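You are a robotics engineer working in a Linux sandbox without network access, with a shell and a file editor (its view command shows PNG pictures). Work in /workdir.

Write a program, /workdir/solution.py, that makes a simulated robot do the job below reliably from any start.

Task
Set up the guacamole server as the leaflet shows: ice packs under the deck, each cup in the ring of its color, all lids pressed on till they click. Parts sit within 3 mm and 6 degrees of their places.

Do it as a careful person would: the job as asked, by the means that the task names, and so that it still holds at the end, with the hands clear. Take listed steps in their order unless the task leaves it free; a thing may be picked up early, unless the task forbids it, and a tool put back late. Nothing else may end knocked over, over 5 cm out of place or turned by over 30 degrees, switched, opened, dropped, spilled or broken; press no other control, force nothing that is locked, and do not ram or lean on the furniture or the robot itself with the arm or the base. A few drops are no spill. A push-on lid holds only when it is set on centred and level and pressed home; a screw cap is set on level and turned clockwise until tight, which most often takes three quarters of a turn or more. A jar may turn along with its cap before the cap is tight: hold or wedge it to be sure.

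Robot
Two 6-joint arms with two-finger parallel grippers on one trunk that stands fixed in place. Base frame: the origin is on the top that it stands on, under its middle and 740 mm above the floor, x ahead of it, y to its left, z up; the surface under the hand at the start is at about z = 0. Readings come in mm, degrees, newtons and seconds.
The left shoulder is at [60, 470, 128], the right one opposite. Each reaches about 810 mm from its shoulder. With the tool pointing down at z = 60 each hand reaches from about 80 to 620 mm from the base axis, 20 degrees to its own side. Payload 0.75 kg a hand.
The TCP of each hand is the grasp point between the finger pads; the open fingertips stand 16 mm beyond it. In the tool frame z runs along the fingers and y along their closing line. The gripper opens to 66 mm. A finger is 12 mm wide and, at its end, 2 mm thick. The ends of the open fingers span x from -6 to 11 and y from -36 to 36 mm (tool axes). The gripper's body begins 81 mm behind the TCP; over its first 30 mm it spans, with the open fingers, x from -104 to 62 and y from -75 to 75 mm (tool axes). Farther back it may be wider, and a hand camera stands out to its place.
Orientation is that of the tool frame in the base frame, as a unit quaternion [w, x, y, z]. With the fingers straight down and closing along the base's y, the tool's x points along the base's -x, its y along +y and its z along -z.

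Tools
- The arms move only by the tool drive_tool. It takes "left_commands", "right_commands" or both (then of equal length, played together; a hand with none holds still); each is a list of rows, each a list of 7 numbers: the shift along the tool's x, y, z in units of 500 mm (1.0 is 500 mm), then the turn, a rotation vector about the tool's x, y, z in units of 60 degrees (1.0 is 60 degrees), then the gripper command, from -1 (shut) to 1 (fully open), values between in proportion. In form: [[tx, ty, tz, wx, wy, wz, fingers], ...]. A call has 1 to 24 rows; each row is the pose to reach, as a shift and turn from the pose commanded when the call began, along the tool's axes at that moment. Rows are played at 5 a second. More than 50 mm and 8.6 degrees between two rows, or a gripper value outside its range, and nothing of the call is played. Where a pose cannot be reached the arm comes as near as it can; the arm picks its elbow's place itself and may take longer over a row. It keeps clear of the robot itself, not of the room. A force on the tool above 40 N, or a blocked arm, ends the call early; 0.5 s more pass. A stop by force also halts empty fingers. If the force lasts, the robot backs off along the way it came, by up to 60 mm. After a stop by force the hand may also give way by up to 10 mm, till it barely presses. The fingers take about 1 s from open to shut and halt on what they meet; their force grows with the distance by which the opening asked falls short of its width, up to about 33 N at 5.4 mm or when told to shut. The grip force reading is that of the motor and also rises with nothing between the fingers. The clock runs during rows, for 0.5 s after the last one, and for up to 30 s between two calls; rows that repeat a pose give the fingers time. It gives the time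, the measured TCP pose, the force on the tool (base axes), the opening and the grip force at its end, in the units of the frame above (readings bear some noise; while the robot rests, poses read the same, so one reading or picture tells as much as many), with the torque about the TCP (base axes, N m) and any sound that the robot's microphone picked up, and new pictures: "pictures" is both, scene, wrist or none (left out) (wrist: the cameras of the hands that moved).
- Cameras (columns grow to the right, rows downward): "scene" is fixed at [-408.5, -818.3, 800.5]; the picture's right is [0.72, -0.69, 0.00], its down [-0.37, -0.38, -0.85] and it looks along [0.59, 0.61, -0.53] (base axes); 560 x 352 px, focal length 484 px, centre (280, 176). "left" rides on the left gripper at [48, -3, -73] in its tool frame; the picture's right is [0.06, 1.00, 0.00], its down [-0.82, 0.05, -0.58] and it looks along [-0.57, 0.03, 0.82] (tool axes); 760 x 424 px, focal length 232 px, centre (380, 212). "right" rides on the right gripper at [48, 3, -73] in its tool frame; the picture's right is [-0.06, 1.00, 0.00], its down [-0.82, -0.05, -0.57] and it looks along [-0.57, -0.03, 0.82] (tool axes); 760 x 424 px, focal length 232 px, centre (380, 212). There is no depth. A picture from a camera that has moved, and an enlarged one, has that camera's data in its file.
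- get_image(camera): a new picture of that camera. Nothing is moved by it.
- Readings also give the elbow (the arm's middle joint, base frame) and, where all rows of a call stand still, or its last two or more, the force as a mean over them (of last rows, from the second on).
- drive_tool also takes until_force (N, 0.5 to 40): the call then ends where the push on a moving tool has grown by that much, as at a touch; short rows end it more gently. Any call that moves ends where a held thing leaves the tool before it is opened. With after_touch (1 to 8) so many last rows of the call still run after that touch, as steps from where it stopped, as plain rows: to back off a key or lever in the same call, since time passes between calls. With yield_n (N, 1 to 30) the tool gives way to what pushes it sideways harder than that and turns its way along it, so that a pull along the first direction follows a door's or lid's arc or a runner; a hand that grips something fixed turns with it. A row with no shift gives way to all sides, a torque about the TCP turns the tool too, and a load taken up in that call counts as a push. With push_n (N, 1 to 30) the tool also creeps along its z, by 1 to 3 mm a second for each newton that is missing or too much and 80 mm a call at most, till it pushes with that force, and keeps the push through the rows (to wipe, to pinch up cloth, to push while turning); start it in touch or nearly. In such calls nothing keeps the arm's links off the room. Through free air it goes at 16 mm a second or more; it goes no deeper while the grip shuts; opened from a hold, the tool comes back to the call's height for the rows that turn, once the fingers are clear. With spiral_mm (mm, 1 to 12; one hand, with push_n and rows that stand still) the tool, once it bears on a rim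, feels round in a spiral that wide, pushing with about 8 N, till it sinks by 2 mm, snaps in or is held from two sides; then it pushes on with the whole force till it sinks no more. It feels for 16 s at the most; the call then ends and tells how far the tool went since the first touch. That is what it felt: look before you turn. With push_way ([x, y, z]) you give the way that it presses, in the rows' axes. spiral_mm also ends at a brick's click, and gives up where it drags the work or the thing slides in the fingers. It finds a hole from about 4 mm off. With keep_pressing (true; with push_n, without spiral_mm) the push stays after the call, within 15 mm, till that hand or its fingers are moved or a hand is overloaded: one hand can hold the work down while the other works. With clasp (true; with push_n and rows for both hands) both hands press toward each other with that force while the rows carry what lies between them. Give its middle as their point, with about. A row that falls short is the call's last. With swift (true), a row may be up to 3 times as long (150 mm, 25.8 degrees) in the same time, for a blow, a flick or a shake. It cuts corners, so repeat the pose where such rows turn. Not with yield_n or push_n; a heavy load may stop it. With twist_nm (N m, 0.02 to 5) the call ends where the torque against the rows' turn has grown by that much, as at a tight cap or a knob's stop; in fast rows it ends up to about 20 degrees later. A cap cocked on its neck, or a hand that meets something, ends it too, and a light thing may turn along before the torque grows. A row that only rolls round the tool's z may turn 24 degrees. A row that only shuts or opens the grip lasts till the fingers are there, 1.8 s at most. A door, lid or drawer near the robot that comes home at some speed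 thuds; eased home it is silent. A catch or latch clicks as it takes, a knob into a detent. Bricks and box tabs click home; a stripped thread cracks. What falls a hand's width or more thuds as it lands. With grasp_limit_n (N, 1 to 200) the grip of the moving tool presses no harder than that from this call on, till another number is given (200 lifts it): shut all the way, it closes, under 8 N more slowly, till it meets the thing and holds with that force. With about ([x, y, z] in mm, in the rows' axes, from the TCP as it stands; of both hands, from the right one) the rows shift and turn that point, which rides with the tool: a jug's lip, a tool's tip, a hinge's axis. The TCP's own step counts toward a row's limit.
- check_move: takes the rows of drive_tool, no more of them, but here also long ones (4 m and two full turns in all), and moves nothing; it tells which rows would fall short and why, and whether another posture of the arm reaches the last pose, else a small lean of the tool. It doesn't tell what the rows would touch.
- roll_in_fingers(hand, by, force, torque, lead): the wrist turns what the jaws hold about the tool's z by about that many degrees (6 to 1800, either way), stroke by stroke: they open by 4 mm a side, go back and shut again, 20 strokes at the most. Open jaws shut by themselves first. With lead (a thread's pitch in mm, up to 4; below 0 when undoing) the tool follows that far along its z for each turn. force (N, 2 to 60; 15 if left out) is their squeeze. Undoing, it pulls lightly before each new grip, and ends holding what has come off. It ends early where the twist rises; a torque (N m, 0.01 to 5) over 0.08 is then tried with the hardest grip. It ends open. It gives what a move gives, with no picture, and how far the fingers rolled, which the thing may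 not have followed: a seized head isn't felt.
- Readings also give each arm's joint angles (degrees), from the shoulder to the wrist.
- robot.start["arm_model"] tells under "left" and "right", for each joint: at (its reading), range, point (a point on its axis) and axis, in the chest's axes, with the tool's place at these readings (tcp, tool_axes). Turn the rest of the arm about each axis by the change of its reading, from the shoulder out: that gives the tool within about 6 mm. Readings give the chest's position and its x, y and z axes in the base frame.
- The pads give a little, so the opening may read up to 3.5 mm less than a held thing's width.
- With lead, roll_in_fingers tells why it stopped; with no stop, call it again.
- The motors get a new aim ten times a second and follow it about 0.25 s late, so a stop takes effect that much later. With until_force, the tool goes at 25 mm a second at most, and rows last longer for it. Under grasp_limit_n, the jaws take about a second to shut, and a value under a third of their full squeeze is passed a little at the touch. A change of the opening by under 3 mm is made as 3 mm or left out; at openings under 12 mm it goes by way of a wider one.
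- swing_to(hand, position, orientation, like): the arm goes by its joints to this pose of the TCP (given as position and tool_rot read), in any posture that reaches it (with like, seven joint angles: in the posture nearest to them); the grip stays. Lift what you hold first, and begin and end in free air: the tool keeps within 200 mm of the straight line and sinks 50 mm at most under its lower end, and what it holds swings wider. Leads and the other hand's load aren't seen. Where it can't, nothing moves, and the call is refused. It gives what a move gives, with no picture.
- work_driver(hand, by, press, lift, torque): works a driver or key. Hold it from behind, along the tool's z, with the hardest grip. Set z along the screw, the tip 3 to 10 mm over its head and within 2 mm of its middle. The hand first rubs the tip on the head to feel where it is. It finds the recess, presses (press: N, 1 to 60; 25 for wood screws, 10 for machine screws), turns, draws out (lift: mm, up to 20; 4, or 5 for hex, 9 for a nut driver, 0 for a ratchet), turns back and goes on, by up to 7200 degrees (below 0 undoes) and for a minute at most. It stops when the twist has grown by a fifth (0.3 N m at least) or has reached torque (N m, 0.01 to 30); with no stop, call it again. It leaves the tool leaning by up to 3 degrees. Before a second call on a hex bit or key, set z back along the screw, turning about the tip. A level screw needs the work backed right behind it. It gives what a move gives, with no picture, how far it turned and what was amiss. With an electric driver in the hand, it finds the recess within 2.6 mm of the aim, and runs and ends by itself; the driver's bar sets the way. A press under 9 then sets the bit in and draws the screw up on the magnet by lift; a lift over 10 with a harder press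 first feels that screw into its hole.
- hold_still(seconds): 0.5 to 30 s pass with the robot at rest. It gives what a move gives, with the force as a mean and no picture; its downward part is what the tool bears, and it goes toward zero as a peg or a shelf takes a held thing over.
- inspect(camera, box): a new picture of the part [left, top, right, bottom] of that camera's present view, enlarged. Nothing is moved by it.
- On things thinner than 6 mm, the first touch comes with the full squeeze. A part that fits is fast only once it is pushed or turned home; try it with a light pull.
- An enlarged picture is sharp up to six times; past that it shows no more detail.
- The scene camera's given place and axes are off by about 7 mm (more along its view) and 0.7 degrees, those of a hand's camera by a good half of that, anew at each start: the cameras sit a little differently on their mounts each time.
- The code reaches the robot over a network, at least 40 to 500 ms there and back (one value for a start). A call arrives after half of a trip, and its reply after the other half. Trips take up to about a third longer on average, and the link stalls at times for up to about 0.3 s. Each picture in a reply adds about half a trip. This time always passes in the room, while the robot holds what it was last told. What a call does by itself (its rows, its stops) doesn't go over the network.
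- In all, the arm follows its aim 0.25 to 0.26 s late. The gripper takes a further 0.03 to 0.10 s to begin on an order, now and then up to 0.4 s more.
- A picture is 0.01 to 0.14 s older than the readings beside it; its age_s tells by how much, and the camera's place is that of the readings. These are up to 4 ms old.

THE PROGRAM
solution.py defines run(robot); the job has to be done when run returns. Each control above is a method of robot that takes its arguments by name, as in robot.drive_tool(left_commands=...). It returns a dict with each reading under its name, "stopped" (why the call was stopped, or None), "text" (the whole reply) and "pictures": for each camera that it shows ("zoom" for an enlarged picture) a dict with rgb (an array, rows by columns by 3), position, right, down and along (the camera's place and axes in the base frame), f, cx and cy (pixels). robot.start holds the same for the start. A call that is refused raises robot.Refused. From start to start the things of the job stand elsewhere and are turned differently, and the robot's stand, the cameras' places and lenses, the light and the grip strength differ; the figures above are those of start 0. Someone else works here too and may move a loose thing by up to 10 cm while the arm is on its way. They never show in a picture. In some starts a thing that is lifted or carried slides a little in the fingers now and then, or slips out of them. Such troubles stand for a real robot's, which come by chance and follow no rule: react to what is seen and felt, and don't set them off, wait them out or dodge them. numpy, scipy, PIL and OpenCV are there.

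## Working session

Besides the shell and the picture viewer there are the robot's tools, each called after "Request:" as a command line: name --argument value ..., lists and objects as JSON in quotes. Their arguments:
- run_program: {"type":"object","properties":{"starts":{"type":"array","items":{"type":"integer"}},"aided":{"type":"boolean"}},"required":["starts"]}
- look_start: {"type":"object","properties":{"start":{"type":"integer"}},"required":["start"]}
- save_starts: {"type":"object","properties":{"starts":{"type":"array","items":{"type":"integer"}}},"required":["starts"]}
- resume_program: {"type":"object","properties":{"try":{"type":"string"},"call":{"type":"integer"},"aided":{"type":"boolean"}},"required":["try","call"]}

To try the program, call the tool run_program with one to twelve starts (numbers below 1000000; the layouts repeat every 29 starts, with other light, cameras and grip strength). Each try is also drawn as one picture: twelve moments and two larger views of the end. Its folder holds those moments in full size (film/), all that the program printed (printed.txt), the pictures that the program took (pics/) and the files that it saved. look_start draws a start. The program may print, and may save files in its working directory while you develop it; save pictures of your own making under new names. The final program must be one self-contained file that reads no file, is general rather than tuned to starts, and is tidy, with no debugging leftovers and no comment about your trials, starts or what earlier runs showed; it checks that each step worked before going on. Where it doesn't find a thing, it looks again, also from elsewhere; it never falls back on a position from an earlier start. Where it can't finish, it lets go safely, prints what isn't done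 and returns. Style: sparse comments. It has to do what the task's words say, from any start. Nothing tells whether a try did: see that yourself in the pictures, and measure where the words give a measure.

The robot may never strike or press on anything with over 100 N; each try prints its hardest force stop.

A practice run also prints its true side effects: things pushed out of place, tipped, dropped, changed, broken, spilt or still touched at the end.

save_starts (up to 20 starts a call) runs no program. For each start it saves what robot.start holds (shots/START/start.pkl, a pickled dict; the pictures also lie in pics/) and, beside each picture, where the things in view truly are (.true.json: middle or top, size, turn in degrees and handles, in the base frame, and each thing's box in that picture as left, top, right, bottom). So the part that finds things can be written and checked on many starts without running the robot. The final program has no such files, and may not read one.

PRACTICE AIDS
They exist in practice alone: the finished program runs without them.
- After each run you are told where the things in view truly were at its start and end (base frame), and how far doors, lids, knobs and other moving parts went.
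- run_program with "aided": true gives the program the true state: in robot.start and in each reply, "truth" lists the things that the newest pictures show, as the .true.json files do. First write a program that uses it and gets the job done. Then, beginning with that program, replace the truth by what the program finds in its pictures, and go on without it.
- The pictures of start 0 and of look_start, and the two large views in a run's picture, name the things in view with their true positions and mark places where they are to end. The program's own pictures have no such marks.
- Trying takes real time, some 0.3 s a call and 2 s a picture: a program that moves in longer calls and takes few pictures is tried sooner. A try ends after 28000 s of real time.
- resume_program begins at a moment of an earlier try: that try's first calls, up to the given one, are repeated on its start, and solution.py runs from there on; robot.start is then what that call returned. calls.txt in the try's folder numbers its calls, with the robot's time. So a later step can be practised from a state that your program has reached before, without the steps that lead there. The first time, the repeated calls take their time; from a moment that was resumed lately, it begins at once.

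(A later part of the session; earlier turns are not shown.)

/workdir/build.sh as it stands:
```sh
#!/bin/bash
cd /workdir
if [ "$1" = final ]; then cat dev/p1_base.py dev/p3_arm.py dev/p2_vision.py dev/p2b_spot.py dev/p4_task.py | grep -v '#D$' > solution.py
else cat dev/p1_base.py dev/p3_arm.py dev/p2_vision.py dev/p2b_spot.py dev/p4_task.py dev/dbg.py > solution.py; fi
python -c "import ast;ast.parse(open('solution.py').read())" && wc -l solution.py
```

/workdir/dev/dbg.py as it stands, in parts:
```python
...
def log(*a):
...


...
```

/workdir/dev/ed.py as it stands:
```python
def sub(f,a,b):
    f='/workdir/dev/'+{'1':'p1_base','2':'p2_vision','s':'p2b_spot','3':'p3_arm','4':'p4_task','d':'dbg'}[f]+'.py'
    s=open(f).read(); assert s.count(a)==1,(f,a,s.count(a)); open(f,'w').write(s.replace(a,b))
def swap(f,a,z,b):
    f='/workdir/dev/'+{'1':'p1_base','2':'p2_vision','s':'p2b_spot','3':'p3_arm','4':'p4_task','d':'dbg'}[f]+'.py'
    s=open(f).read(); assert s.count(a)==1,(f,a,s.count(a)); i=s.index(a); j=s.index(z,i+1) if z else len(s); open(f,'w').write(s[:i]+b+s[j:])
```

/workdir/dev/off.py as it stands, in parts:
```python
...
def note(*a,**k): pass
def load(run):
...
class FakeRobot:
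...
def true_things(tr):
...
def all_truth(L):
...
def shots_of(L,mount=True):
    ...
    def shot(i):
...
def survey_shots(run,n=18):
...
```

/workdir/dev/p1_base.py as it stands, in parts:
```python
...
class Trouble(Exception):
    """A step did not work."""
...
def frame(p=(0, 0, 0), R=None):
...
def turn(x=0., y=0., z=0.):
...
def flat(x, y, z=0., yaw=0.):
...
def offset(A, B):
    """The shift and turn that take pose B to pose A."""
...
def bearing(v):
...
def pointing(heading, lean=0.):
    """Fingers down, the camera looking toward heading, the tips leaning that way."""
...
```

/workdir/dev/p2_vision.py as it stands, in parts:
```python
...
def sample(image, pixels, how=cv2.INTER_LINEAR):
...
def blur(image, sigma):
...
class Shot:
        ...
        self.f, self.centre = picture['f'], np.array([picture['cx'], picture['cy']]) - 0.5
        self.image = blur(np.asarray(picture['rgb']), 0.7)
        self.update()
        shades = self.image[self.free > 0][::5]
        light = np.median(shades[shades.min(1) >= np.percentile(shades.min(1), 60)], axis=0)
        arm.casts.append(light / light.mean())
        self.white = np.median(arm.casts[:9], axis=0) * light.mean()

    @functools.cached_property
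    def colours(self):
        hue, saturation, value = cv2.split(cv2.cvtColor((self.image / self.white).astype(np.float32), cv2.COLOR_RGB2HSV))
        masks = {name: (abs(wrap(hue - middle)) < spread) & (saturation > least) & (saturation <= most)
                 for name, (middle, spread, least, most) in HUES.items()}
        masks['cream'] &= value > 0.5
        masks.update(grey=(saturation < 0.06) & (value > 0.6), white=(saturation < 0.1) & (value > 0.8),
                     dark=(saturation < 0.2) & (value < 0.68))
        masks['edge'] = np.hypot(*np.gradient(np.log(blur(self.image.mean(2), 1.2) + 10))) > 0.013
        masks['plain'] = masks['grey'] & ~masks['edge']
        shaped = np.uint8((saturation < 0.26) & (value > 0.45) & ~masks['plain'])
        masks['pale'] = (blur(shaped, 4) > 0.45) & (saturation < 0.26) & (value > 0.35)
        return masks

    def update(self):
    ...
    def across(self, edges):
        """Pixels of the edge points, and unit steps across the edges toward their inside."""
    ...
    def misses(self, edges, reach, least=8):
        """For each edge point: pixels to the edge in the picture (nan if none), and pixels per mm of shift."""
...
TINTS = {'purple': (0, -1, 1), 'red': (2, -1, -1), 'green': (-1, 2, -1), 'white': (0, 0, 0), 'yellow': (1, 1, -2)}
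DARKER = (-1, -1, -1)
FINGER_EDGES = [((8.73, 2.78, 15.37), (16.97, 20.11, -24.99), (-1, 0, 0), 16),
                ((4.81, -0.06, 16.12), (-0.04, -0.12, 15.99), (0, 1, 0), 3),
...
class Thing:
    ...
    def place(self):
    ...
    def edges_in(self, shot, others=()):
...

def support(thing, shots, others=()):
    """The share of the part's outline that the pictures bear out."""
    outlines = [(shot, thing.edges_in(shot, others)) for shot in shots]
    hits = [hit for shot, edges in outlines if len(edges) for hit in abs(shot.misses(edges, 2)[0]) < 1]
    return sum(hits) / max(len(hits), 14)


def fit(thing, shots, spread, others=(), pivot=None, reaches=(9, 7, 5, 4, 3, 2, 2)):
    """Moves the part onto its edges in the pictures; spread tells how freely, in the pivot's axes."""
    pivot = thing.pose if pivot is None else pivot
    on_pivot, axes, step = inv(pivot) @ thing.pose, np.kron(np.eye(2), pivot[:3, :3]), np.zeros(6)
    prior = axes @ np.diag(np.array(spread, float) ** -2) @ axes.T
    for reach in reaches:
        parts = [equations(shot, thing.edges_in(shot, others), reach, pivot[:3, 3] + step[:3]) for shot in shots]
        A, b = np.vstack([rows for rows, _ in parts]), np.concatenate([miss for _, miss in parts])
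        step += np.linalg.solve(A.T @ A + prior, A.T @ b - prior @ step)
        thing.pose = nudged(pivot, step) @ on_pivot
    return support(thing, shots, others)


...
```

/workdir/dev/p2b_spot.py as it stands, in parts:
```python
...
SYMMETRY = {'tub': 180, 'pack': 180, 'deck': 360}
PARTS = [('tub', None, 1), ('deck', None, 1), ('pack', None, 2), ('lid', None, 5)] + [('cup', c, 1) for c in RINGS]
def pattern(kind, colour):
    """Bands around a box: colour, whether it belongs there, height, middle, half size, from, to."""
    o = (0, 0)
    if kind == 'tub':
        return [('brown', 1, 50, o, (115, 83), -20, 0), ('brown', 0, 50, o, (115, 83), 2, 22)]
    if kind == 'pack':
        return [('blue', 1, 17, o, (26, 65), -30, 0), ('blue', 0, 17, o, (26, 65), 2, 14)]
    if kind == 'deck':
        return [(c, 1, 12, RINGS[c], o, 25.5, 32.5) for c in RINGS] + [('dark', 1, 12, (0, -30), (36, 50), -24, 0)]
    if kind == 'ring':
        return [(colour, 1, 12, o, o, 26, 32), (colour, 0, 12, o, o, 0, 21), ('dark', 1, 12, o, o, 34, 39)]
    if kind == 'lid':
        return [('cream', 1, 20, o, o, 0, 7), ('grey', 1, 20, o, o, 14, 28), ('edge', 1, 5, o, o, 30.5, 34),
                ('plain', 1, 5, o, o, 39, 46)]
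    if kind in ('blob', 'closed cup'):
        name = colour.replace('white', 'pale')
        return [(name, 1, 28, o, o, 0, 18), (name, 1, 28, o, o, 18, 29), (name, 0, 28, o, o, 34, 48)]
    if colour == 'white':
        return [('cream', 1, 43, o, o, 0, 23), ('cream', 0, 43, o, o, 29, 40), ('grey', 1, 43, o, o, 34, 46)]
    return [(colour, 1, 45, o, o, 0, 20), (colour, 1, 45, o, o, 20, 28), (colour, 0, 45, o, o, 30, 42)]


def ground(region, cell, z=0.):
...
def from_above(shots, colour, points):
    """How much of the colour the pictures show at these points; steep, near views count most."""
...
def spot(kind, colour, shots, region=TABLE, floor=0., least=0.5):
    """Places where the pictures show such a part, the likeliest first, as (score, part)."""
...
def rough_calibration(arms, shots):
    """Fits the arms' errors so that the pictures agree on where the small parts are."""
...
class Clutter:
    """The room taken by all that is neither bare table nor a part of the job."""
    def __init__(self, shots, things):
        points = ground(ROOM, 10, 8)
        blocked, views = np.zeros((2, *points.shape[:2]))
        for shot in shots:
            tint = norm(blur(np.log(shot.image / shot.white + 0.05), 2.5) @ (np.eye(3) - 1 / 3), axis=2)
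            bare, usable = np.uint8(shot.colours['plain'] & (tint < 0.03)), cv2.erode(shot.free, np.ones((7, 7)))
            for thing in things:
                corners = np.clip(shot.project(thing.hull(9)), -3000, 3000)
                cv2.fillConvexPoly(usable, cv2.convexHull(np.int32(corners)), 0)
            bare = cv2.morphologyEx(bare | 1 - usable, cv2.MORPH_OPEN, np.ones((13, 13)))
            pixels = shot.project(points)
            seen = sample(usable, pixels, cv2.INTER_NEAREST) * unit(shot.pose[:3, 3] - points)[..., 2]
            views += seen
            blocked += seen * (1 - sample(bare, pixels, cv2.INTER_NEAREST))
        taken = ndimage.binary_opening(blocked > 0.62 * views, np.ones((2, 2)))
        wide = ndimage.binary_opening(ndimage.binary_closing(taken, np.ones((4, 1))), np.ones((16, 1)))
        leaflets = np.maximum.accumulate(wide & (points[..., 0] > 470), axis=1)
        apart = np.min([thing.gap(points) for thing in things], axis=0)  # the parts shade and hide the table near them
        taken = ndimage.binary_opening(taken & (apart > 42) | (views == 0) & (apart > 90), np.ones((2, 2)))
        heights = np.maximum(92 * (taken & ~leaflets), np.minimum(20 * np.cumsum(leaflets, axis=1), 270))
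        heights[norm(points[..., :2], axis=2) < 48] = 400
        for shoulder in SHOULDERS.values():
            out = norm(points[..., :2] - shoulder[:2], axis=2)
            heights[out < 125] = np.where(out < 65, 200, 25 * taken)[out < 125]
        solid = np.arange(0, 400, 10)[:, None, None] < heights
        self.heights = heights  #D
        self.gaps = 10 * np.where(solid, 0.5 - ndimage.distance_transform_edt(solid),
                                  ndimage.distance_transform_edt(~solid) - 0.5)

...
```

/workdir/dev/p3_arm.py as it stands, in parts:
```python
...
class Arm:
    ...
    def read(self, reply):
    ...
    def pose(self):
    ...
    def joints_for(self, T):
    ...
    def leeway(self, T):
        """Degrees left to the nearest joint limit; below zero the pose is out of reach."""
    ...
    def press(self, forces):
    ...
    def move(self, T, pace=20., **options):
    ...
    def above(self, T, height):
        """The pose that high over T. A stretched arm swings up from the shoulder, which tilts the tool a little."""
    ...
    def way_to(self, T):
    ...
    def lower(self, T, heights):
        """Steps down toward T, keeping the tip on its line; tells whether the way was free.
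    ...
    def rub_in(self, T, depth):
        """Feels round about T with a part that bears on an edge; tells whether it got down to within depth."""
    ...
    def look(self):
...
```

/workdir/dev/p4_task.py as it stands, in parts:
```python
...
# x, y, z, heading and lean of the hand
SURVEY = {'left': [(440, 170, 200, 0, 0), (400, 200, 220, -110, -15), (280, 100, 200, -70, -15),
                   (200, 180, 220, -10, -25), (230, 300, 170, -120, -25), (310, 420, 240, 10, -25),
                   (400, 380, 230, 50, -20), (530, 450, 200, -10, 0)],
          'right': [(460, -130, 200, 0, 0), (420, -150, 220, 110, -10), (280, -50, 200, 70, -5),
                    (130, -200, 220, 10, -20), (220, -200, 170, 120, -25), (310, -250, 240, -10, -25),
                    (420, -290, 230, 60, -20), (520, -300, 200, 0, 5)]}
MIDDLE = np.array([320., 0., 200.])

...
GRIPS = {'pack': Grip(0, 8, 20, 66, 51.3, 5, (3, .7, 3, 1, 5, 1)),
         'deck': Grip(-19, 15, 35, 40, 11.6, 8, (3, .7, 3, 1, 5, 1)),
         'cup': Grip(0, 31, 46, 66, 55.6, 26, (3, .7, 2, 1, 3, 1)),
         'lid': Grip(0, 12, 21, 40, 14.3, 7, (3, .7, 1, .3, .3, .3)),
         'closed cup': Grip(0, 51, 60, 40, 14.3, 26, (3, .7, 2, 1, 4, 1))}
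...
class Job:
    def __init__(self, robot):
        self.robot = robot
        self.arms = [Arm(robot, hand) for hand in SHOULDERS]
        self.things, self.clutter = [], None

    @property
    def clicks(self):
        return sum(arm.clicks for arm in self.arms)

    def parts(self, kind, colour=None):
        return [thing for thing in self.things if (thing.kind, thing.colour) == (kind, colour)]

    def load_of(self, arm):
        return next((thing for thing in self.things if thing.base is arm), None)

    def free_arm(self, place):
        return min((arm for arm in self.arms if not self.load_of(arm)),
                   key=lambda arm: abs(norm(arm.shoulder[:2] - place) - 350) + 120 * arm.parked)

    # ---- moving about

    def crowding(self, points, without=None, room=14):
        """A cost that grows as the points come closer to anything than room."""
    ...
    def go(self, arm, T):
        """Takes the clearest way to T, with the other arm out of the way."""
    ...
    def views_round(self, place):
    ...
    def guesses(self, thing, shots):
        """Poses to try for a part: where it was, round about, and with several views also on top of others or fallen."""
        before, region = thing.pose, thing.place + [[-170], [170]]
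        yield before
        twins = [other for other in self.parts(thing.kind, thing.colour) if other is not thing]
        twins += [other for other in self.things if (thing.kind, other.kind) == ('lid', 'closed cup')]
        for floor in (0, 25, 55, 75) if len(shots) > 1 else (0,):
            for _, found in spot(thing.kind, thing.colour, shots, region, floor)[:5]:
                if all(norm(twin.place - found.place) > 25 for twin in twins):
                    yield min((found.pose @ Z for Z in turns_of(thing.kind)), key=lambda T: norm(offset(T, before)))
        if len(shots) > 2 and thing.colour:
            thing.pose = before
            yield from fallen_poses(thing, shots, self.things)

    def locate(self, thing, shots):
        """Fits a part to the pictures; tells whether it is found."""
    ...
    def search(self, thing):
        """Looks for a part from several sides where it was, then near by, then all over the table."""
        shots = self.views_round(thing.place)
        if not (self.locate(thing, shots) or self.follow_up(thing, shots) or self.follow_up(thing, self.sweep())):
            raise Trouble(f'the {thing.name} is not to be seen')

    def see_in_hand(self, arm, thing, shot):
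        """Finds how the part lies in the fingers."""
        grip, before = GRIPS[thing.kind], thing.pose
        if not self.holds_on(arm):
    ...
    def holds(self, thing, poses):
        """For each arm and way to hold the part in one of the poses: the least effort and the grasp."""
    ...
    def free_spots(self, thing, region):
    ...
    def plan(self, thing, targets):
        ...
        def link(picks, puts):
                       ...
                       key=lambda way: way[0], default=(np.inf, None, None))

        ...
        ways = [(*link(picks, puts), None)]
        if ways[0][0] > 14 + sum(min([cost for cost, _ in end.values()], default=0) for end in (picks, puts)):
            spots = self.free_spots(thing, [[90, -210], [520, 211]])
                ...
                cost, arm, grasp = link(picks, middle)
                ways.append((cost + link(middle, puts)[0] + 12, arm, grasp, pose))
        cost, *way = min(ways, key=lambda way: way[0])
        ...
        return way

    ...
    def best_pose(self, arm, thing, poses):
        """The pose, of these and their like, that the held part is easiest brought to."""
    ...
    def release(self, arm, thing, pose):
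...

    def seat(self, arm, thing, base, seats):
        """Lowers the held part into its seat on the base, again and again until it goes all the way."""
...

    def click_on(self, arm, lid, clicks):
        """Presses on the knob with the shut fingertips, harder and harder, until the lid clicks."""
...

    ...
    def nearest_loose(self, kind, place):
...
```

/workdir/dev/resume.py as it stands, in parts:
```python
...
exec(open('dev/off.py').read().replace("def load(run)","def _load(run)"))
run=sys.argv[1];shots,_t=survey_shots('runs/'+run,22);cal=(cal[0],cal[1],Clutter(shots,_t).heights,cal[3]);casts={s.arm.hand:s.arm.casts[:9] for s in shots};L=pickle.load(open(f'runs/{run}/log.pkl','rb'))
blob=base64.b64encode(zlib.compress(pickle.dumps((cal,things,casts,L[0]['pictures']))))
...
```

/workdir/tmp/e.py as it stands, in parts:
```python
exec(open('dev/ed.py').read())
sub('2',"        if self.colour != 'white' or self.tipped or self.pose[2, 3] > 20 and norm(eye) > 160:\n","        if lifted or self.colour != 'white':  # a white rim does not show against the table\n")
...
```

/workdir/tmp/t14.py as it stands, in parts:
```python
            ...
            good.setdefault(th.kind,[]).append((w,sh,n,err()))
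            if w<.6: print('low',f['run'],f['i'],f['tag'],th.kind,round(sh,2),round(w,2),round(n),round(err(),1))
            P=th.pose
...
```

View /workdir/tmp/a.png

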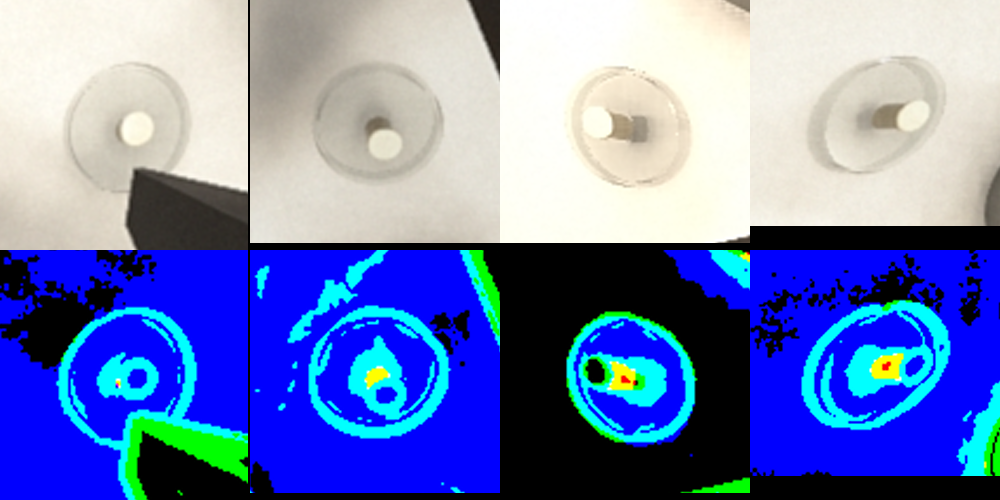

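```bash
cd /workdir; python - <<'E'
import glob,pickle,os,numpy as np
seen={};P=[]
for r in sorted(glob.glob('runs/*')):
    if not os.path.exists(r+'/log.pkl'): continue
    L=pickle.load(open(r+'/log.pkl','rb'))
    if L[0]['time_s']>1: continue
    n=[i for i,x in enumerate(L) if x['pictures'] and i]
    if len(n)>=16: seen[int(r.split('start')[1])]=(r[5:8],n[15])
    for x in L[:43]:
        for t in x['truth'] or []:
            if 'cup' in t['name'] or 'ice' in t['name']: P.append(t['centre'][:2])
print(len(seen),seen);P=np.unique(np.array(P).round(-1),axis=0);print(P.min(0),P.max(0),P[P[:,0]<60].tolist())
E
ls dev tmp/*.pkl | head -40 | tr '\n' ' '
```

```text
tmp/V.pkl tmp/cal.pkl tmp/cal1.pkl tmp/cal12.pkl tmp/cal15.pkl tmp/cal17.pkl tmp/cal23.pkl tmp/cal26.pkl tmp/cal27.pkl tmp/cal28.pkl tmp/cal6.pkl tmp/cal9.pkl tmp/mounts.pkl  dev: core0.py dbg.py ed.py kin0.py off.py p1_base.py p2_vision.py p2b_spot.py p3_arm.py p4_task.py raw.py rep.sh resume.py seg.py sum.py x0.py x1.py x2.py x3.py x4.py xh.py Traceback (most recent call last):
  File "<stdin>", line 6, in <module>
TypeError: tuple indices must be integers or slices, not str
```

```bash
cd /workdir; python - <<'E'
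import glob,pickle,os,numpy as np
seen={};P=[]
for r in sorted(glob.glob('runs/*')):
    if not os.path.exists(r+'/log.pkl'): continue
    L=pickle.load(open(r+'/log.pkl','rb'))
    if not isinstance(L[0],dict) or L[0]['time_s']>1: continue
    n=[i for i,x in enumerate(L) if x['pictures'] and i]
    if len(n)>=16 and n[15]<50: seen[int(r.split('start')[1])]=(r,n[15])
    for x in L[:60]:
        for t in x['truth'] or []:
            if t['name'] in('cup lid','cup deck','ice pack','ice tub') or t['name'].endswith(' cup'): P.append(t['centre'][:2])
print(len(seen),[v[0][5:] for v in seen.values()]);P=np.unique(np.array(P).round(-1),axis=0);print(P.min(0),P.max(0),P[P[:,0]<60].tolist())
pickle.dump(list(seen.values()),open('tmp/surveys.pkl','wb'))
E
```

```text
35 ['019_start1', '021_start12', '021_start15', '040_start17', '040_start23', '010_start26', '010_start27', '010_start28', '010_start6', '010_start9', '020_start0', '020_start2', '020_start3', '020_start4', '021_start22', '021_start5', '021_start8', '025_start10', '025_start11', '025_start13', '029_start35', '029_start36', '025_start38', '029_start14', '029_start16', '029_start19', '029_start20', '040_start18', '040_start21', '040_start24', '041_start47', '041_start54', '041_start55', '041_start56', '041_start57']
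[ -20. -460.] [650. 600.] [[-20.0, -260.0], [30.0, -180.0], [40.0, -270.0], [40.0, -90.0], [50.0, -310.0], [50.0, -180.0], [50.0, 210.0]]
```

```bash
cd /workdir; python - <<'E'
exec(open('dev/ed.py').read())
sub('2',"""    @functools.cached_property
    def colours(self):
        hue, saturation, value = cv2.split(cv2.cvtColor((self.image / self.white).astype(np.float32), cv2.COLOR_RGB2HSV))
""","""    @property
    def balanced(self):
        \"\"\"The picture with the table's shade as 1; an overexposed channel counts as the brightest.\"\"\"
        shades = np.float32(self.image / self.white)
        return np.where(self.image > 249, shades.max(2, keepdims=True), shades)

    @functools.cached_property
    def colours(self):
        hue, saturation, value = cv2.split(cv2.cvtColor(self.balanced, cv2.COLOR_RGB2HSV))
""")
sub('2',"""        masks['plain'] = masks['grey'] & ~masks['edge']
""","""        masks['plain'] = masks['grey'] & ~masks['edge']
        masks['light'] = (saturation < 0.2) & (value > 0.55)
        masks['even'] = masks['light'] & ~masks['edge']
        masks['knob'] = masks['light'] & (blur(value, 1) > 1.03 * blur(value, 9))
""")
sub('s',"np.log(shot.image / shot.white + 0.05)","np.log(shot.balanced + 0.05)")
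E
cat > tmp/t17.py <<'E'
exec(open('dev/off.py').read())
def log(*a): pass
o=(0,0);old=pattern
V={'old':old('lid',None),
'a':[('edge',1,20,o,o,6.5,9.5),('even',1,9,o,o,17,26),('edge',1,5,o,o,30.5,34),('even',1,5,o,o,39,46)],
'b':[('knob',1,20,o,o,0,7),('even',1,9,o,o,17,26),('edge',1,5,o,o,30.5,34),('even',1,5,o,o,39,46)],
'c':[('knob',1,20,o,o,0,7),('knob',0,14,o,o,14,27),('light',1,14,o,o,14,28),('edge',1,5,o,o,30.5,34),('even',1,5,o,o,39,46)],
'd':[('knob',1,20,o,o,0,7),('edge',1,20,o,o,6.5,9.5),('even',1,9,o,o,17,26),('edge',1,5,o,o,30.5,34),('even',1,5,o,o,39,46)]}
def one(a):
    global pattern
    run,n=a;pattern=old
    L=pickle.load(open(run+'/log.pkl','rb'));tr=[t for t in true_things(all_truth(L[:n+8])) if t.kind=='lid']
    fs=iter(sorted(glob.glob(run+'/pics/*.png'),key=lambda f:(int(f.split('/')[-1].split('_')[0]),f)))
    for r in L[:n+1]:
        for h in sorted(r['pictures']): r['pictures'][h]['rgb']=cv2.imread(next(fs))[...,::-1].copy()
    arms,shots=shots_of(L[:n+1]);c='tmp/rough'+run[5:]+'.pkl'
    if os.path.exists(c):
        for a,e in zip(arms,pickle.load(open(c,'rb'))): a.errors=e
        for s in shots: s.update()
    else: rough_calibration(arms,shots);pickle.dump([a.errors for a in arms],open(c,'wb'))
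    out={}
    for v in V:
        pattern=lambda *a:V[v]
        F=spot('lid',None,shots,least=.25)
        out[v]=(min(max([s for s,t in F if norm(t.place-x.place)<18],default=0) for x in tr if x.place[0]>0),max([s for s,t in F if min(norm(t.place-x.place) for x in tr)>=18],default=0))
    return run,out
import multiprocessing as mp
R=mp.Pool(2).map(one,pickle.load(open('tmp/surveys.pkl','rb')))
for v in V:
    a=np.array([r[1][v] for r in R]);print(v,'worst true',np.sort(a[:,0])[:7],'best false',np.sort(a[:,1])[::-1][:6],'margin',np.sort(a[:,0]-a[:,1])[:6],[R[i][0][14:] for i in np.argsort(a[:,0])[:5]])
E
time python tmp/t17.py
```

```text
old worst true [0.   0.35 0.56 0.64 0.7  0.73 0.74] best false [0.57 0.57 0.57 0.56 0.56 0.55] margin [-0.56 -0.16  0.02  0.13  0.17  0.19] ['14', '55', '36', '56', '2']
a worst true [0.73 0.73 0.75 0.76 0.76 0.76 0.77] best false [0.55 0.53 0.53 0.52 0.52 0.52] margin [0.24 0.24 0.25 0.25 0.25 0.26] ['12', '5', '22', '54', '8']
b worst true [0.64 0.67 0.71 0.73 0.74 0.74 0.77] best false [0.61 0.59 0.59 0.58 0.57 0.57] margin [0.06 0.1  0.15 0.18 0.18 0.2 ] ['18', '54', '16', '5', '22']
c worst true [0.71 0.74 0.74 0.8  0.81 0.82 0.82] best false [0.67 0.67 0.66 0.66 0.65 0.64] margin [0.09 0.11 0.13 0.15 0.19 0.2 ] ['18', '16', '54', '12', '5']
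d worst true [0.68 0.72 0.72 0.76 0.76 0.77 0.77] best false [0.55 0.53 0.52 0.52 0.51 0.51] margin [0.18 0.2  0.24 0.24 0.26 0.27] ['18', '16', '54', '22', '5']
real	7m53.202s
user	13m19.660s
sys	0m9.258s
```

```bash
cd /workdir; python - <<'E'
exec(open('dev/ed.py').read())
sub('2',"        masks['knob'] = masks['light'] & (blur(value, 1) > 1.03 * blur(value, 9))\n","")
swap('s',"        return [('cream', 1, 20, o, o, 0, 7)","    if kind in ('blob'","""        return [('edge', 1, 20, o, o, 6.5, 9.5), ('even', 1, 9, o, o, 17, 26), ('edge', 1, 5, o, o, 30.5, 34),
                ('even', 1, 5, o, o, 39, 46)]
""")
E
cat > tmp/sv.py <<'E'
exec(open('dev/off.py').read())
def log(*a): pass
def survey_of(a):
    run,n=a
    L=pickle.load(open(run+'/log.pkl','rb'));tr=true_things(all_truth(L[:n+8]))
    fs=iter(sorted(glob.glob(run+'/pics/*.png'),key=lambda f:(int(f.split('/')[-1].split('_')[0]),f)))
    for r in L[:n+1]:
        for h in sorted(r['pictures']): r['pictures'][h]['rgb']=cv2.imread(next(fs))[...,::-1].copy()
    arms,shots=shots_of(L[:n+1]);c='tmp/rough'+run[5:]+'.pkl'
    for a,e in zip(arms,pickle.load(open(c,'rb'))): a.errors=e
    for s in shots: s.update()
    return arms,shots,tr
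import multiprocessing as mp
SV=pickle.load(open('tmp/surveys.pkl','rb'))
E
cat > tmp/t18.py <<'E'
exec(open('tmp/sv.py').read())
def one(a):
    arms,shots,tr=survey_of(a);out={}
    for kind,colour,_ in PARTS:
        F=spot(kind,colour,shots,least=.25);T=[t for t in tr if (t.kind,t.colour)==(kind,colour)]
        out[colour or kind]=(min(max([s for s,t in F if norm(t.place-x.place)<18],default=0) for x in T),max([s for s,t in F if min(norm(t.place-x.place) for x in T)>=18],default=0))
    return a[0],out
R=mp.Pool(2).map(one,SV)
for v in R[0][1]:
    a=np.array([r[1][v] for r in R]);print(v,'true',np.sort(a[:,0])[:6],'false',np.sort(a[:,1])[::-1][:4],'margin',np.sort(a[:,0]-a[:,1])[:4],[R[i][0][14:] for i in np.argsort(a[:,0])[:4]])
E
time python tmp/t18.py
```

```text
tub true [0.8  0.82 0.82 0.83 0.83 0.84] false [0.43 0.43 0.43 0.43] margin [0.43 0.44 0.44 0.45] ['0', '21', '27', '56']
deck true [0.63 0.7  0.72 0.72 0.73 0.73] false [0. 0. 0. 0.] margin [0.63 0.7  0.72 0.72] ['55', '9', '11', '1']
pack true [0.87 0.91 0.91 0.92 0.92 0.92] false [0.49 0.46 0.45 0.45] margin [0.45 0.46 0.48 0.48] ['12', '2', '15', '4']
lid true [0.73 0.73 0.75 0.76 0.76 0.76] false [0.55 0.53 0.53 0.52] margin [0.24 0.24 0.25 0.25] ['12', '5', '22', '54']
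purple true [0.86 0.86 0.87 0.87 0.87 0.87] false [0.29 0.27 0.27 0.27] margin [0.58 0.6  0.6  0.6 ] ['8', '24', '0', '9']
red true [0.84 0.84 0.88 0.89 0.9  0.9 ] false [0.35 0.34 0.29 0.26] margin [0.59 0.6  0.62 0.63] ['36', '10', '13', '23']
green true [0.85 0.86 0.87 0.87 0.87 0.88] false [0.26 0.   0.   0.  ] margin [0.66 0.85 0.86 0.87] ['5', '28', '23', '57']
white true [0.84 0.84 0.85 0.86 0.86 0.87] false [0.62 0.59 0.59 0.59] margin [0.27 0.27 0.3  0.31] ['12', '3', '14', '19']
yellow true [0.85 0.86 0.87 0.88 0.89 0.89] false [0.32 0.31 0.3  0.29] margin [0.55 0.6  0.61 0.62] ['15', '6', '24', '8']
real	3m57.892s
user	6m41.091s
sys	0m8.937s
```

```bash
cd /workdir; cat > tmp/t19.py <<'E'
exec(open('tmp/sv.py').read())
arms,shots,tr=survey_of([a for a in SV if 'start56' in a[0]][0])
print([(round(s,2),t.place.round().tolist()) for s,t in spot('lid',None,shots,least=.45)])
P=ground(np.array([[-60,-540],[700,670]]),50,10)
def cover(shots):
    w=1e-3/from_above(shots,'grey',P)[1]
    for row in w.T[::-1]: print(''.join('%d'%min(9,x*20) for x in row[::-1]))
import copy
extra=[]
for a,(*p,h,l) in ((arms[1],(100,-260,210,150,-10)),(arms[0],(100,260,210,-150,-10))):
    s=copy.copy([s for s in shots if s.arm is a][3]);T=frame(p,pointing(h,l));s.q=a.joints_for(T);s.update();extra.append(s);print(s.q,[a.leeway(frame(p,pointing(h+t,l))) for t in(-25,0,25)])
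cover(shots);print();cover(shots+extra)
E
python tmp/t19.py
```

```text
[(0.93, [172.0, -290.0]), (0.91, [-18.0, -260.0]), (0.89, [400.0, -78.0]), (0.87, [560.0, -438.0]), (0.84, [100.0, -122.0]), (0.48, [278.0, 535.0]), (0.48, [175.0, 548.0]), (0.47, [668.0, 435.0]), (0.47, [110.0, 625.0]), (0.47, [348.0, -472.0]), (0.46, [665.0, 332.0]), (0.45, [360.0, -412.0])]
[ 88.6  -24.49 118.7  -11.63  90.08 -57.68] [27.38893900450482, 29.91665266956832, 32.66242769321131]
[-86.95 -25.2  118.65   8.2   89.92  62.2 ] [31.943840174435966, 30.079356203769436, 27.50599701712575]
0015533345443556766444332
3527854158765569999776653
5689997499996399999999996
4899999999996599999999998
5999999999999999999999992
2389999999999999999999995
0099999999999999999999965
0007999999999999999999766
0007999999999999999999766
3499999999999999999995432
3689999999999999999997343
3569999999999999999999643
3468995699999996999999742
2223553468899999988675432
0011100000288998666554300
0001000000133445440000000

0015533345443556766444332
3527854158765569999776653
5689997499996399999999996
4899999999996599999999998
5999999999999999999999992
2389999999999999999999995
0099999999999999999999965
0007999999999999999999766
0007999999999999999999766
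3499999999999999999995432
3689999999999999999997343
3569999999999999999999643
3468999999999996999999942
2246899999999999999999764
0123430055699999999958621
0012300033456777783400321
```

```bash
cd /workdir; python - <<'E'
exec(open('dev/ed.py').read())
swap('2',"def support(","def fit(",'''def support(thing, shots, others=()):
    """The share of the part's outline that the pictures bear out; a box needs that of its sides and of its ends."""
    hits, sideways = [], []
    for shot in shots:
        edges = thing.edges_in(shot, others)
        if len(edges):
            hit = abs(shot.misses(edges, 2)[0]) < 1
            if thing.kind in BODY_COLOURS:
                pixels, normals = shot.across(edges)
                hit &= sample(np.uint8(shot.colours[BODY_COLOURS[thing.kind]]), (pixels - 5 * normals)[None])[0] == 0
            hits.extend(hit)
            sideways.extend(abs(edges[:, 1] @ thing.pose[:3, :2]) > 0.7)
    share = sum(hits) / max(len(hits), 14)
    if share and thing.kind in SYMMETRY:
        share = min(share, *(np.float32(hits) @ sideways + 2) / (np.sum(sideways, axis=0) + 2))
    return share


''')
sub('2',"DARKER = (-1, -1, -1)\n","BODY_COLOURS = {'tub': 'brown', 'pack': 'blue'}\nDARKER = (-1, -1, -1)\n")
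swap('4',"SURVEY = {","MIDDLE =","""SURVEY = {'left': [(440, 170, 200, 0, 0), (400, 200, 220, -110, -15), (280, 100, 200, -70, -15),
                   (200, 180, 220, -10, -25), (100, 260, 210, -150, -10), (230, 300, 170, -120, -25),
                   (310, 420, 240, 10, -25), (400, 380, 230, 50, -20), (530, 450, 200, -10, 0)],
          'right': [(460, -130, 200, 0, 0), (420, -150, 220, 110, -10), (280, -50, 200, 70, -5),
                    (130, -200, 220, 10, -20), (100, -260, 210, 150, -10), (220, -200, 170, 120, -25),
                    (310, -250, 240, -10, -25), (420, -290, 230, 60, -20), (520, -300, 200, 0, 5)]}
""")
swap('4',"    def seat(self","    def click_on(",'''    def insert(self, arm, thing, T, slack):
        """Lowers the held part until the tool is at T; where it does not get there, it is lifted again."""
        grip = GRIPS[thing.kind]
        if arm.lower(T, [height for height in grip.sink + np.array([19, 11, 5, -8]) if height > 0]):
            arm.move(T, 4)
            arm.press([1.5, 1.5] if thing.kind == 'lid' else [3, 5, 5])
            note('down', thing=thing, arm=arm, T=T)  #D
            if arm.rub_in(T, slack):
                return True
        arm.move(arm.above(T, max(grip.sink + 16, 10 - arm.way_to(T)[2])), 10)
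        return False

    def seat(self, arm, thing, base, seats):
        """Puts the held part into its seat on the base, again and again until it goes all the way."""
        searched, failures = False, 0
        for _ in range(6):
            before = base.pose
            seat = inv(before) @ self.best_pose(arm, thing, [before @ S for S in seats])
            self.go(arm, arm.above(before @ seat @ inv(thing.on_base), GRIPS[thing.kind].sink + 32))
            shot = arm.look()
            self.see_in_hand(arm, thing, shot)
            if self.locate(base, [shot]) or searched:
                if norm(offset(base.pose, before)) > 8:
                    continue
                aside = frame(turn(z=137 * failures) @ [1.3 * (failures > 1), 0, 0])
                slack = 2.2 + 0.8 * (failures + (thing.kind == 'lid'))
                if self.insert(arm, thing, aside @ base.pose @ seat @ inv(thing.on_base), min(slack, 4.5)):
                    return self.release(arm, thing, base.pose @ seat)
                failures += 1
            log('ODD search base', base.name, failures)  #D
            self.search(base)
            searched = True
        raise Trouble(f'the {thing.name} does not go into its place')

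''')
sub('4',"""            raise Trouble(f'the {thing.name} is not to be seen')
""","""            raise Trouble(f'the {thing.name} is not to be seen')
        for other in neighbours:
            if support(other, shots, self.things) < 0.4:
                self.locate(other, shots)
""")
sub('4',"""        shots = self.views_round(thing.place)
        if not (self""","""        neighbours = [other for other in self.things if other is not thing and not other.base
                      and norm(other.place - thing.place) < other.radius + 110]
        shots = self.views_round(thing.place)
        if not (self""")
E
sed -i "s/survey_shots('runs\/'+run,22)/survey_shots('runs\/'+run,24 if int(run[:3])>41 else 22)/" dev/resume.py
sed -i 's/^            if w<.6: print/            if sh<.65: print/' tmp/t14.py; ./build.sh; python tmp/t14.py
```

```text
1556 solution.py
low 02936 107 locate tub 0.38 0.27 11 2.5
low 02936 133 sits pack 0.6 0.58 24 0.4
low 04018 64 locate tub 0.54 0.55 6 2.9
low 04018 80 locate tub 0.55 0.44 6 2.0
low 04147 64 locate tub 0.62 0.55 4 2.7
pack 72 [0.58 0.93 1.   1.  ] [0.6  0.93 1.   1.  ] 11 [(0.0, 0.89, 21), (0.0, 0.85, 27), (0.0, 0.84, 29), (0.0, 0.8, 45), (0.0, 0.8, 43), (0.0, 0.79, 50), (0.0, 0.79, 47), (0.0, 0.75, 48), (0.0, 0.71, 41), (0.0, 0.67, 45), (0.0, 0.62, 49)]
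tub 74 [0.   0.28 0.71 0.96] [0.38 0.68 0.93 1.  ] 25 [(0.71, 1.0, 21), (0.57, 0.75, 40), (0.57, 0.71, 31), (0.29, 0.67, 14), (0.14, 0.75, 41), (0.14, 0.71, 42), (0.14, 0.71, 42), (0.0, 1.0, 45), (0.0, 1.0, 44), (0.0, 1.0, 42), (0.0, 1.0, 36), (0.0, 1.0, 35), (0.0, 1.0, 31), (0.0, 1.0, 25), (0.0, 1.0, 25), (0.0, 1.0, 12)]
deck 98 [0.8  0.86 0.92 0.96] [0.82 0.86 0.92 0.96] 1 [(0.1, 0.68, 17)]
```

```bash
cd /workdir; python - <<'E'
exec(open('dev/ed.py').read())
sub('4',"        for floor in (0, 25, 55, 75) if len(shots) > 1 else (0,):","        for floor in [before[2, 3]] * int(before[2, 3] > 20) + [0] + [25, 55, 75] * (len(shots) > 1):")
E
grep "plan pack" runs/041_start47/log.txt; grep "plan pack" runs/041_start54/log.txt; python - <<'E'
exec(open('dev/off.py').read())
run='runs/041_start47'
shots,things=survey_shots(run,22);job=Job.__new__(Job);job.arms=sorted({s.arm for s in shots},key=lambda a:a.hand);job.things=things;job.clutter=Clutter(shots,things)
tub=job.parts('tub')[0];bay=min((flat(x,0,6) for x in(-55,55)),key=lambda S:(tub.pose@S)[1,3]);pack=job.nearest_loose('pack',(tub.pose@bay)[:2,3])
for P in (pack.pose,tub.pose@bay): print([(k[0].hand,k[1],round(c,1),k[0].joints_for(P@g)[2].round()) for k,(c,g) in job.holds(pack,[P]).items() if c<40])
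spots=job.free_spots(pack,[[90,-210],[520,211]]);print(len(spots))
for pose in sorted(spots,key=lambda T:max(norm(T[:3,3]-a.shoulder) for a in job.arms))[:40:3]:
    H=job.holds(pack,[pose]);print(pose[:2,3],round(bearing(pose[:,0])),[round(min([c for k,(c,g) in H.items() if k[0] is a],default=999)) for a in job.arms],end=' | ')
E
```

```text
[51 147s] plan pack [469.99  30.9 ] direct 20.46 best 20.46  left 20.0 False
[78 204s] plan pack [478.73 209.19] direct 6.56 best 6.56  left 10.0 False
[51 131s] plan pack [119.98  55.49] direct 9.94 best 9.94  right 0.0 False
[75 178s] plan pack [381.38 188.4 ] direct 7.16 best 7.16  left 10.0 False
[('left', -30, 15.0, 80.0), ('left', -20, 12.8, 67.0), ('left', 10, 2.4, 49.0), ('left', 20, 5.7, 66.0), ('left', 30, 14.2, 79.0)]
[('left', -30, 13.8, 51.0), ('left', -20, 13.3, 43.0), ('left', -10, 29.4, 33.0), ('left', 10, 34.7, 31.0), ('left', 20, 14.7, 43.0), ('left', 30, 18.4, 50.0), ('right', -30, 11.7, 67.0), ('right', -20, 9.1, 74.0), ('right', -10, 5.0, 81.0), ('right', 0, 7.5, 87.0), ('right', 10, 8.2, 93.0), ('right', 20, 10.2, 98.0), ('right', 30, 17.8, 102.0)]
75
[150.  30.] 0 [3, 6] | [120.  60.] 30 [17, 15] | [180.  60.] 0 [11, 15] | [120.  90.] 30 [6, 11] | [150.  90.] 30 [0, 2] | [180.  90.] 0 [9, 15] | [ 90. 120.] 90 [2, 34] | [120. 120.] 60 [1, 5] | [120. 120.] 150 [2, 1] | [150. 120.] 60 [1, 6] | [ 90. 150.] 30 [0, 11] | [ 90. 150.] 120 [1, 7] | [120. 150.] 30 [0, 4] | [120. 150.] 120 [1, 7] | 
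```

```bash
cd /workdir; python - <<'E'
exec(open('dev/ed.py').read())
sub('4',"ways[0][0] > 14 + sum","ways[0][0] > 10 + sum")
sub('4',"link(middle, puts)[0] + 12","link(middle, puts)[0] + 8")
E
./build.sh
```

```text
1556 solution.py
```

Request:
run_program --starts '[55,56,47,43]' --aided true

```text
start 55: the program ran to its end; ended at 1643 s after 907 calls; force stops 0; side effects: none; picture: runs/042_start55/film.png
truly, at the start (base frame, mm): ice tub middle [318.0, -50.0, 25.0], turned -92.0 degrees; ice pack middle [514.0, 312.0, 10.0], turned -49.0 degrees; ice pack middle [480.0, 74.0, 10.0], turned -9.0 degrees; cup deck middle [237.0, 236.0, 18.0], turned -78.0 degrees; green cup middle [356.0, -380.0, 23.0], turned -154.0 degrees; red cup middle [472.0, -165.0, 23.0], turned -142.0 degrees; purple cup middle [471.0, -70.0, 23.0], turned 37.0 degrees; yellow cup middle [500.0, -425.0, 23.0], turned -75.0 degrees; white cup middle [358.0, -250.0, 23.0], turned -66.0 degrees; cup lid middle [92.0, -105.0, 11.0], turned -117.0 degrees; cup lid middle [204.0, -289.0, 11.0], turned -90.0 degrees; cup lid middle [248.0, -407.0, 11.0], turned -106.0 degrees; cup lid middle [561.0, -301.0, 11.0], turned -109.0 degrees; cup lid middle [129.0, 19.0, 11.0], turned 73.0 degrees; guacamole server leaflet middle [636.0, -17.0, 133.0], turned -89.0 degrees; tall glass middle [427.0, -498.0, 45.0], turned -90.0 degrees
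truly, at the end (base frame, mm): ice tub middle [319.0, -50.0, 25.0], turned -91.0 degrees; cup deck middle [319.0, -49.0, 61.0], turned -91.0 degrees; green cup middle [365.0, -50.0, 51.0], turned -140.0 degrees; red cup middle [366.0, 22.0, 51.0], turned -115.0 degrees; purple cup middle [363.0, -123.0, 51.0], turned 33.0 degrees; yellow cup middle [286.0, 24.0, 51.0], turned -30.0 degrees; white cup middle [284.0, -122.0, 51.0], turned -52.0 degrees; cup lid middle [366.0, 22.0, 78.0], turned -148.0 degrees; cup lid middle [365.0, -50.0, 78.0], turned -80.0 degrees; cup lid middle [284.0, -122.0, 78.0], turned -93.0 degrees; cup lid middle [363.0, -123.0, 78.0], turned 11.0 degrees; cup lid middle [286.0, 24.0, 78.0], turned 27.0 degrees; tall glass middle [342.0, -580.0, 45.0], turned -90.0 degrees; pit collar middle [342.0, -493.0, 12.0], turned -90.0 degrees; pit collar middle [254.0, -493.0, 12.0], turned -90.0 degrees; tall glass middle [427.0, -498.0, 45.0], turned -90.0 degrees
Trying again: the pack is not home
Trying again: the pack is not home
Trying again: the pack is not home
Trying again: the lid does not go into its place
The server is set up.

start 56: the program ran to its end; ended at 915 s after 477 calls; force stops 0; side effects: none; picture: runs/042_start56/film.png
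truly, at the start (base frame, mm): ice tub middle [188.0, 16.0, 25.0], turned -5.0 degrees; ice pack middle [356.0, 287.0, 10.0], turned 63.0 degrees; ice pack middle [398.0, 57.0, 10.0], turned 28.0 degrees; cup deck middle [121.0, 253.0, 18.0], turned -152.0 degrees; green cup middle [257.0, -130.0, 23.0], turned -101.0 degrees; red cup middle [335.0, -442.0, 23.0], turned 117.0 degrees; purple cup middle [450.0, -344.0, 23.0], turned 66.0 degrees; yellow cup middle [425.0, -232.0, 23.0], turned -123.0 degrees; white cup middle [325.0, -254.0, 23.0], turned -48.0 degrees; cup lid middle [103.0, -125.0, 11.0], turned -3.0 degrees; cup lid middle [174.0, -294.0, 11.0], turned -107.0 degrees; cup lid middle [559.0, -440.0, 11.0], turned 146.0 degrees; cup lid middle [402.0, -82.0, 11.0], turned 26.0 degrees; tall glass middle [377.0, -548.0, 45.0], turned -90.0 degrees; pit collar middle [292.0, -543.0, 12.0], turned -90.0 degrees; tall glass middle [377.0, -630.0, 45.0], turned -90.0 degrees
truly, at the end (base frame, mm): ice tub middle [188.0, 16.0, 25.0], turned -5.0 degrees; ice pack middle [133.0, 19.0, 16.0], turned -4.0 degrees; ice pack middle [243.0, 12.0, 16.0], turned -5.0 degrees; cup deck middle [188.0, 17.0, 61.0], turned 175.0 degrees; green cup middle [185.0, -29.0, 51.0], turned -27.0 degrees; red cup middle [256.0, -35.0, 51.0], turned 157.0 degrees; purple cup middle [112.0, -22.0, 51.0], turned 93.0 degrees; yellow cup middle [261.0, 43.0, 51.0], turned -113.0 degrees; white cup middle [118.0, 57.0, 51.0], turned -37.0 degrees; cup lid middle [118.0, 57.0, 78.0], turned -23.0 degrees; cup lid middle [112.0, -22.0, 78.0], turned 89.0 degrees; cup lid middle [185.0, -29.0, 78.0], turned -82.0 degrees; cup lid middle [256.0, -35.0, 78.0], turned -158.0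 degrees; cup lid middle [261.0, 43.0, 78.0], turned 82.0 degrees; tall glass middle [377.0, -548.0, 45.0], turned -90.0 degrees; pit collar middle [292.0, -543.0, 12.0], turned -90.0 degrees
The server is set up.

start 47: the program ran to its end; ended at 891 s after 439 calls; force stops 0; side effects: none; picture: runs/042_start47/film.png
truly, at the start (base frame, mm): ice tub middle [307.0, -20.0, 25.0], turned -90.0 degrees; ice pack middle [471.0, 213.0, 10.0], turned 178.0 degrees; ice pack middle [463.0, 35.0, 10.0], turned 31.0 degrees; cup deck middle [270.0, 277.0, 18.0], turned -74.0 degrees; green cup middle [330.0, -190.0, 23.0], turned 7.0 degrees; red cup middle [339.0, -393.0, 23.0], turned -127.0 degrees; purple cup middle [531.0, -313.0, 23.0], turned 33.0 degrees; yellow cup middle [469.0, -182.0, 23.0], turned -40.0 degrees; white cup middle [400.0, -275.0, 23.0], turned -80.0 degrees; cup lid middle [133.0, -101.0, 11.0], turned 157.0 degrees; cup lid middle [284.0, -293.0, 11.0], turned -96.0 degrees; cup lid middle [165.0, -220.0, 11.0], turned 68.0 degrees; cup lid middle [458.0, -412.0, 11.0], turned -109.0 degrees; cup lid middle [481.0, -93.0, 11.0], turned -90.0 degrees; tall glass middle [427.0, -498.0, 45.0], turned -90.0 degrees; pit collar middle [342.0, -493.0, 12.0], turned -90.0 degrees
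truly, at the end (base frame, mm): ice tub middle [307.0, -20.0, 25.0], turned -90.0 degrees; cup deck middle [308.0, -20.0, 61.0], turned -90.0 degrees; green cup middle [354.0, -20.0, 51.0], turned 11.0 degrees; red cup middle [354.0, 52.0, 51.0], turned 38.0 degrees; purple cup middle [353.0, -92.0, 51.0], turned 61.0 degrees; yellow cup middle [274.0, 53.0, 51.0], turned -7.0 degrees; white cup middle [274.0, -92.0, 51.0], turned -50.0 degrees; cup lid middle [274.0, 53.0, 78.0], turned 172.0 degrees; cup lid middle [274.0, -92.0, 78.0], turned -80.0 degrees; cup lid middle [354.0, -20.0, 78.0], turned 52.0 degrees; cup lid middle [353.0, -92.0, 78.0], turned -64.0 degrees; cup lid middle [354.0, 52.0, 78.0], turned -59.0 degrees; pit collar middle [254.0, -493.0, 12.0], turned -90.0 degrees; pit collar middle [342.0, -493.0, 12.0], turned -90.0 degrees; tall glass middle [342.0, -580.0, 45.0], turned -90.0 degrees; tall glass middle [427.0, -498.0, 45.0], turned -90.0 degrees
The server is set up.

start 43: the program ran to its end; ended at 931 s after 523 calls; force stops 0; side effects: none; picture: runs/042_start43/film.png
truly, at the start (base frame, mm): ice tub middle [320.0, -28.0, 25.0], turned -93.0 degrees; ice pack middle [500.0, 304.0, 10.0], turned 10.0 degrees; ice pack middle [465.0, 126.0, 10.0], turned -5.0 degrees; cup deck middle [224.0, 274.0, 18.0], turned 115.0 degrees; green cup middle [134.0, -29.0, 23.0], turned 112.0 degrees; red cup middle [368.0, -255.0, 23.0], turned 150.0 degrees; purple cup middle [391.0, -357.0, 23.0], turned -30.0 degrees; yellow cup middle [466.0, -185.0, 23.0], turned 80.0 degrees; white cup middle [38.0, -267.0, 23.0], turned 18.0 degrees; cup lid middle [540.0, -281.0, 11.0], turned 2.0 degrees; cup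 lid middle [489.0, -420.0, 11.0], turned 156.0 degrees; cup lid middle [82.0, -158.0, 11.0], turned 133.0 degrees; cup lid middle [474.0, -69.0, 11.0], turned -125.0 degrees; tall glass middle [427.0, -498.0, 45.0], turned -90.0 degrees; pit collar middle [342.0, -493.0, 12.0], turned -90.0 degrees; pit collar middle [254.0, -493.0, 12.0], turned -90.0 degrees
truly, at the end (base frame, mm): ice tub middle [320.0, -28.0, 25.0], turned -93.0 degrees; ice pack middle [322.0, 28.0, 16.0], turned 87.0 degrees; ice pack middle [318.0, -84.0, 16.0], turned 88.0 degrees; cup deck middle [320.0, -29.0, 61.0], turned -92.0 degrees; green cup middle [366.0, -31.0, 51.0], turned -79.0 degrees; red cup middle [370.0, 41.0, 51.0], turned 162.0 degrees; purple cup middle [363.0, -103.0, 51.0], turned -3.0 degrees; yellow cup middle [290.0, 44.0, 51.0], turned 96.0 degrees; white cup middle [284.0, -100.0, 51.0], turned -30.0 degrees; cup lid middle [366.0, -31.0, 78.0], turned -32.0 degrees; cup lid middle [363.0, -103.0, 78.0], turned -177.0 degrees; cup lid middle [284.0, -100.0, 78.0], turned 101.0 degrees; cup lid middle [370.0, 41.0, 78.0], turned 169.0 degrees; cup lid middle [290.0, 44.0, 78.0], turned -98.0 degrees; tall glass middle [342.0, -580.0, 45.0], turned -90.0 degrees; pit collar middle [254.0, -493.0, 12.0], turned -90.0 degrees
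Trying again: the left hand was stopped: stopped in row 4 (left hand): the held thing left the tool; the commanded pose is now the measured one
Trying again: the left hand was stopped: stopped in row 5 (left hand): the held thing left the tool; the commanded pose is now the measured one
Trying again: the right hand was stopped: stopped in row 8 (right hand): the held thing left the tool; the commanded pose is now the measured one
The server is set up.
```

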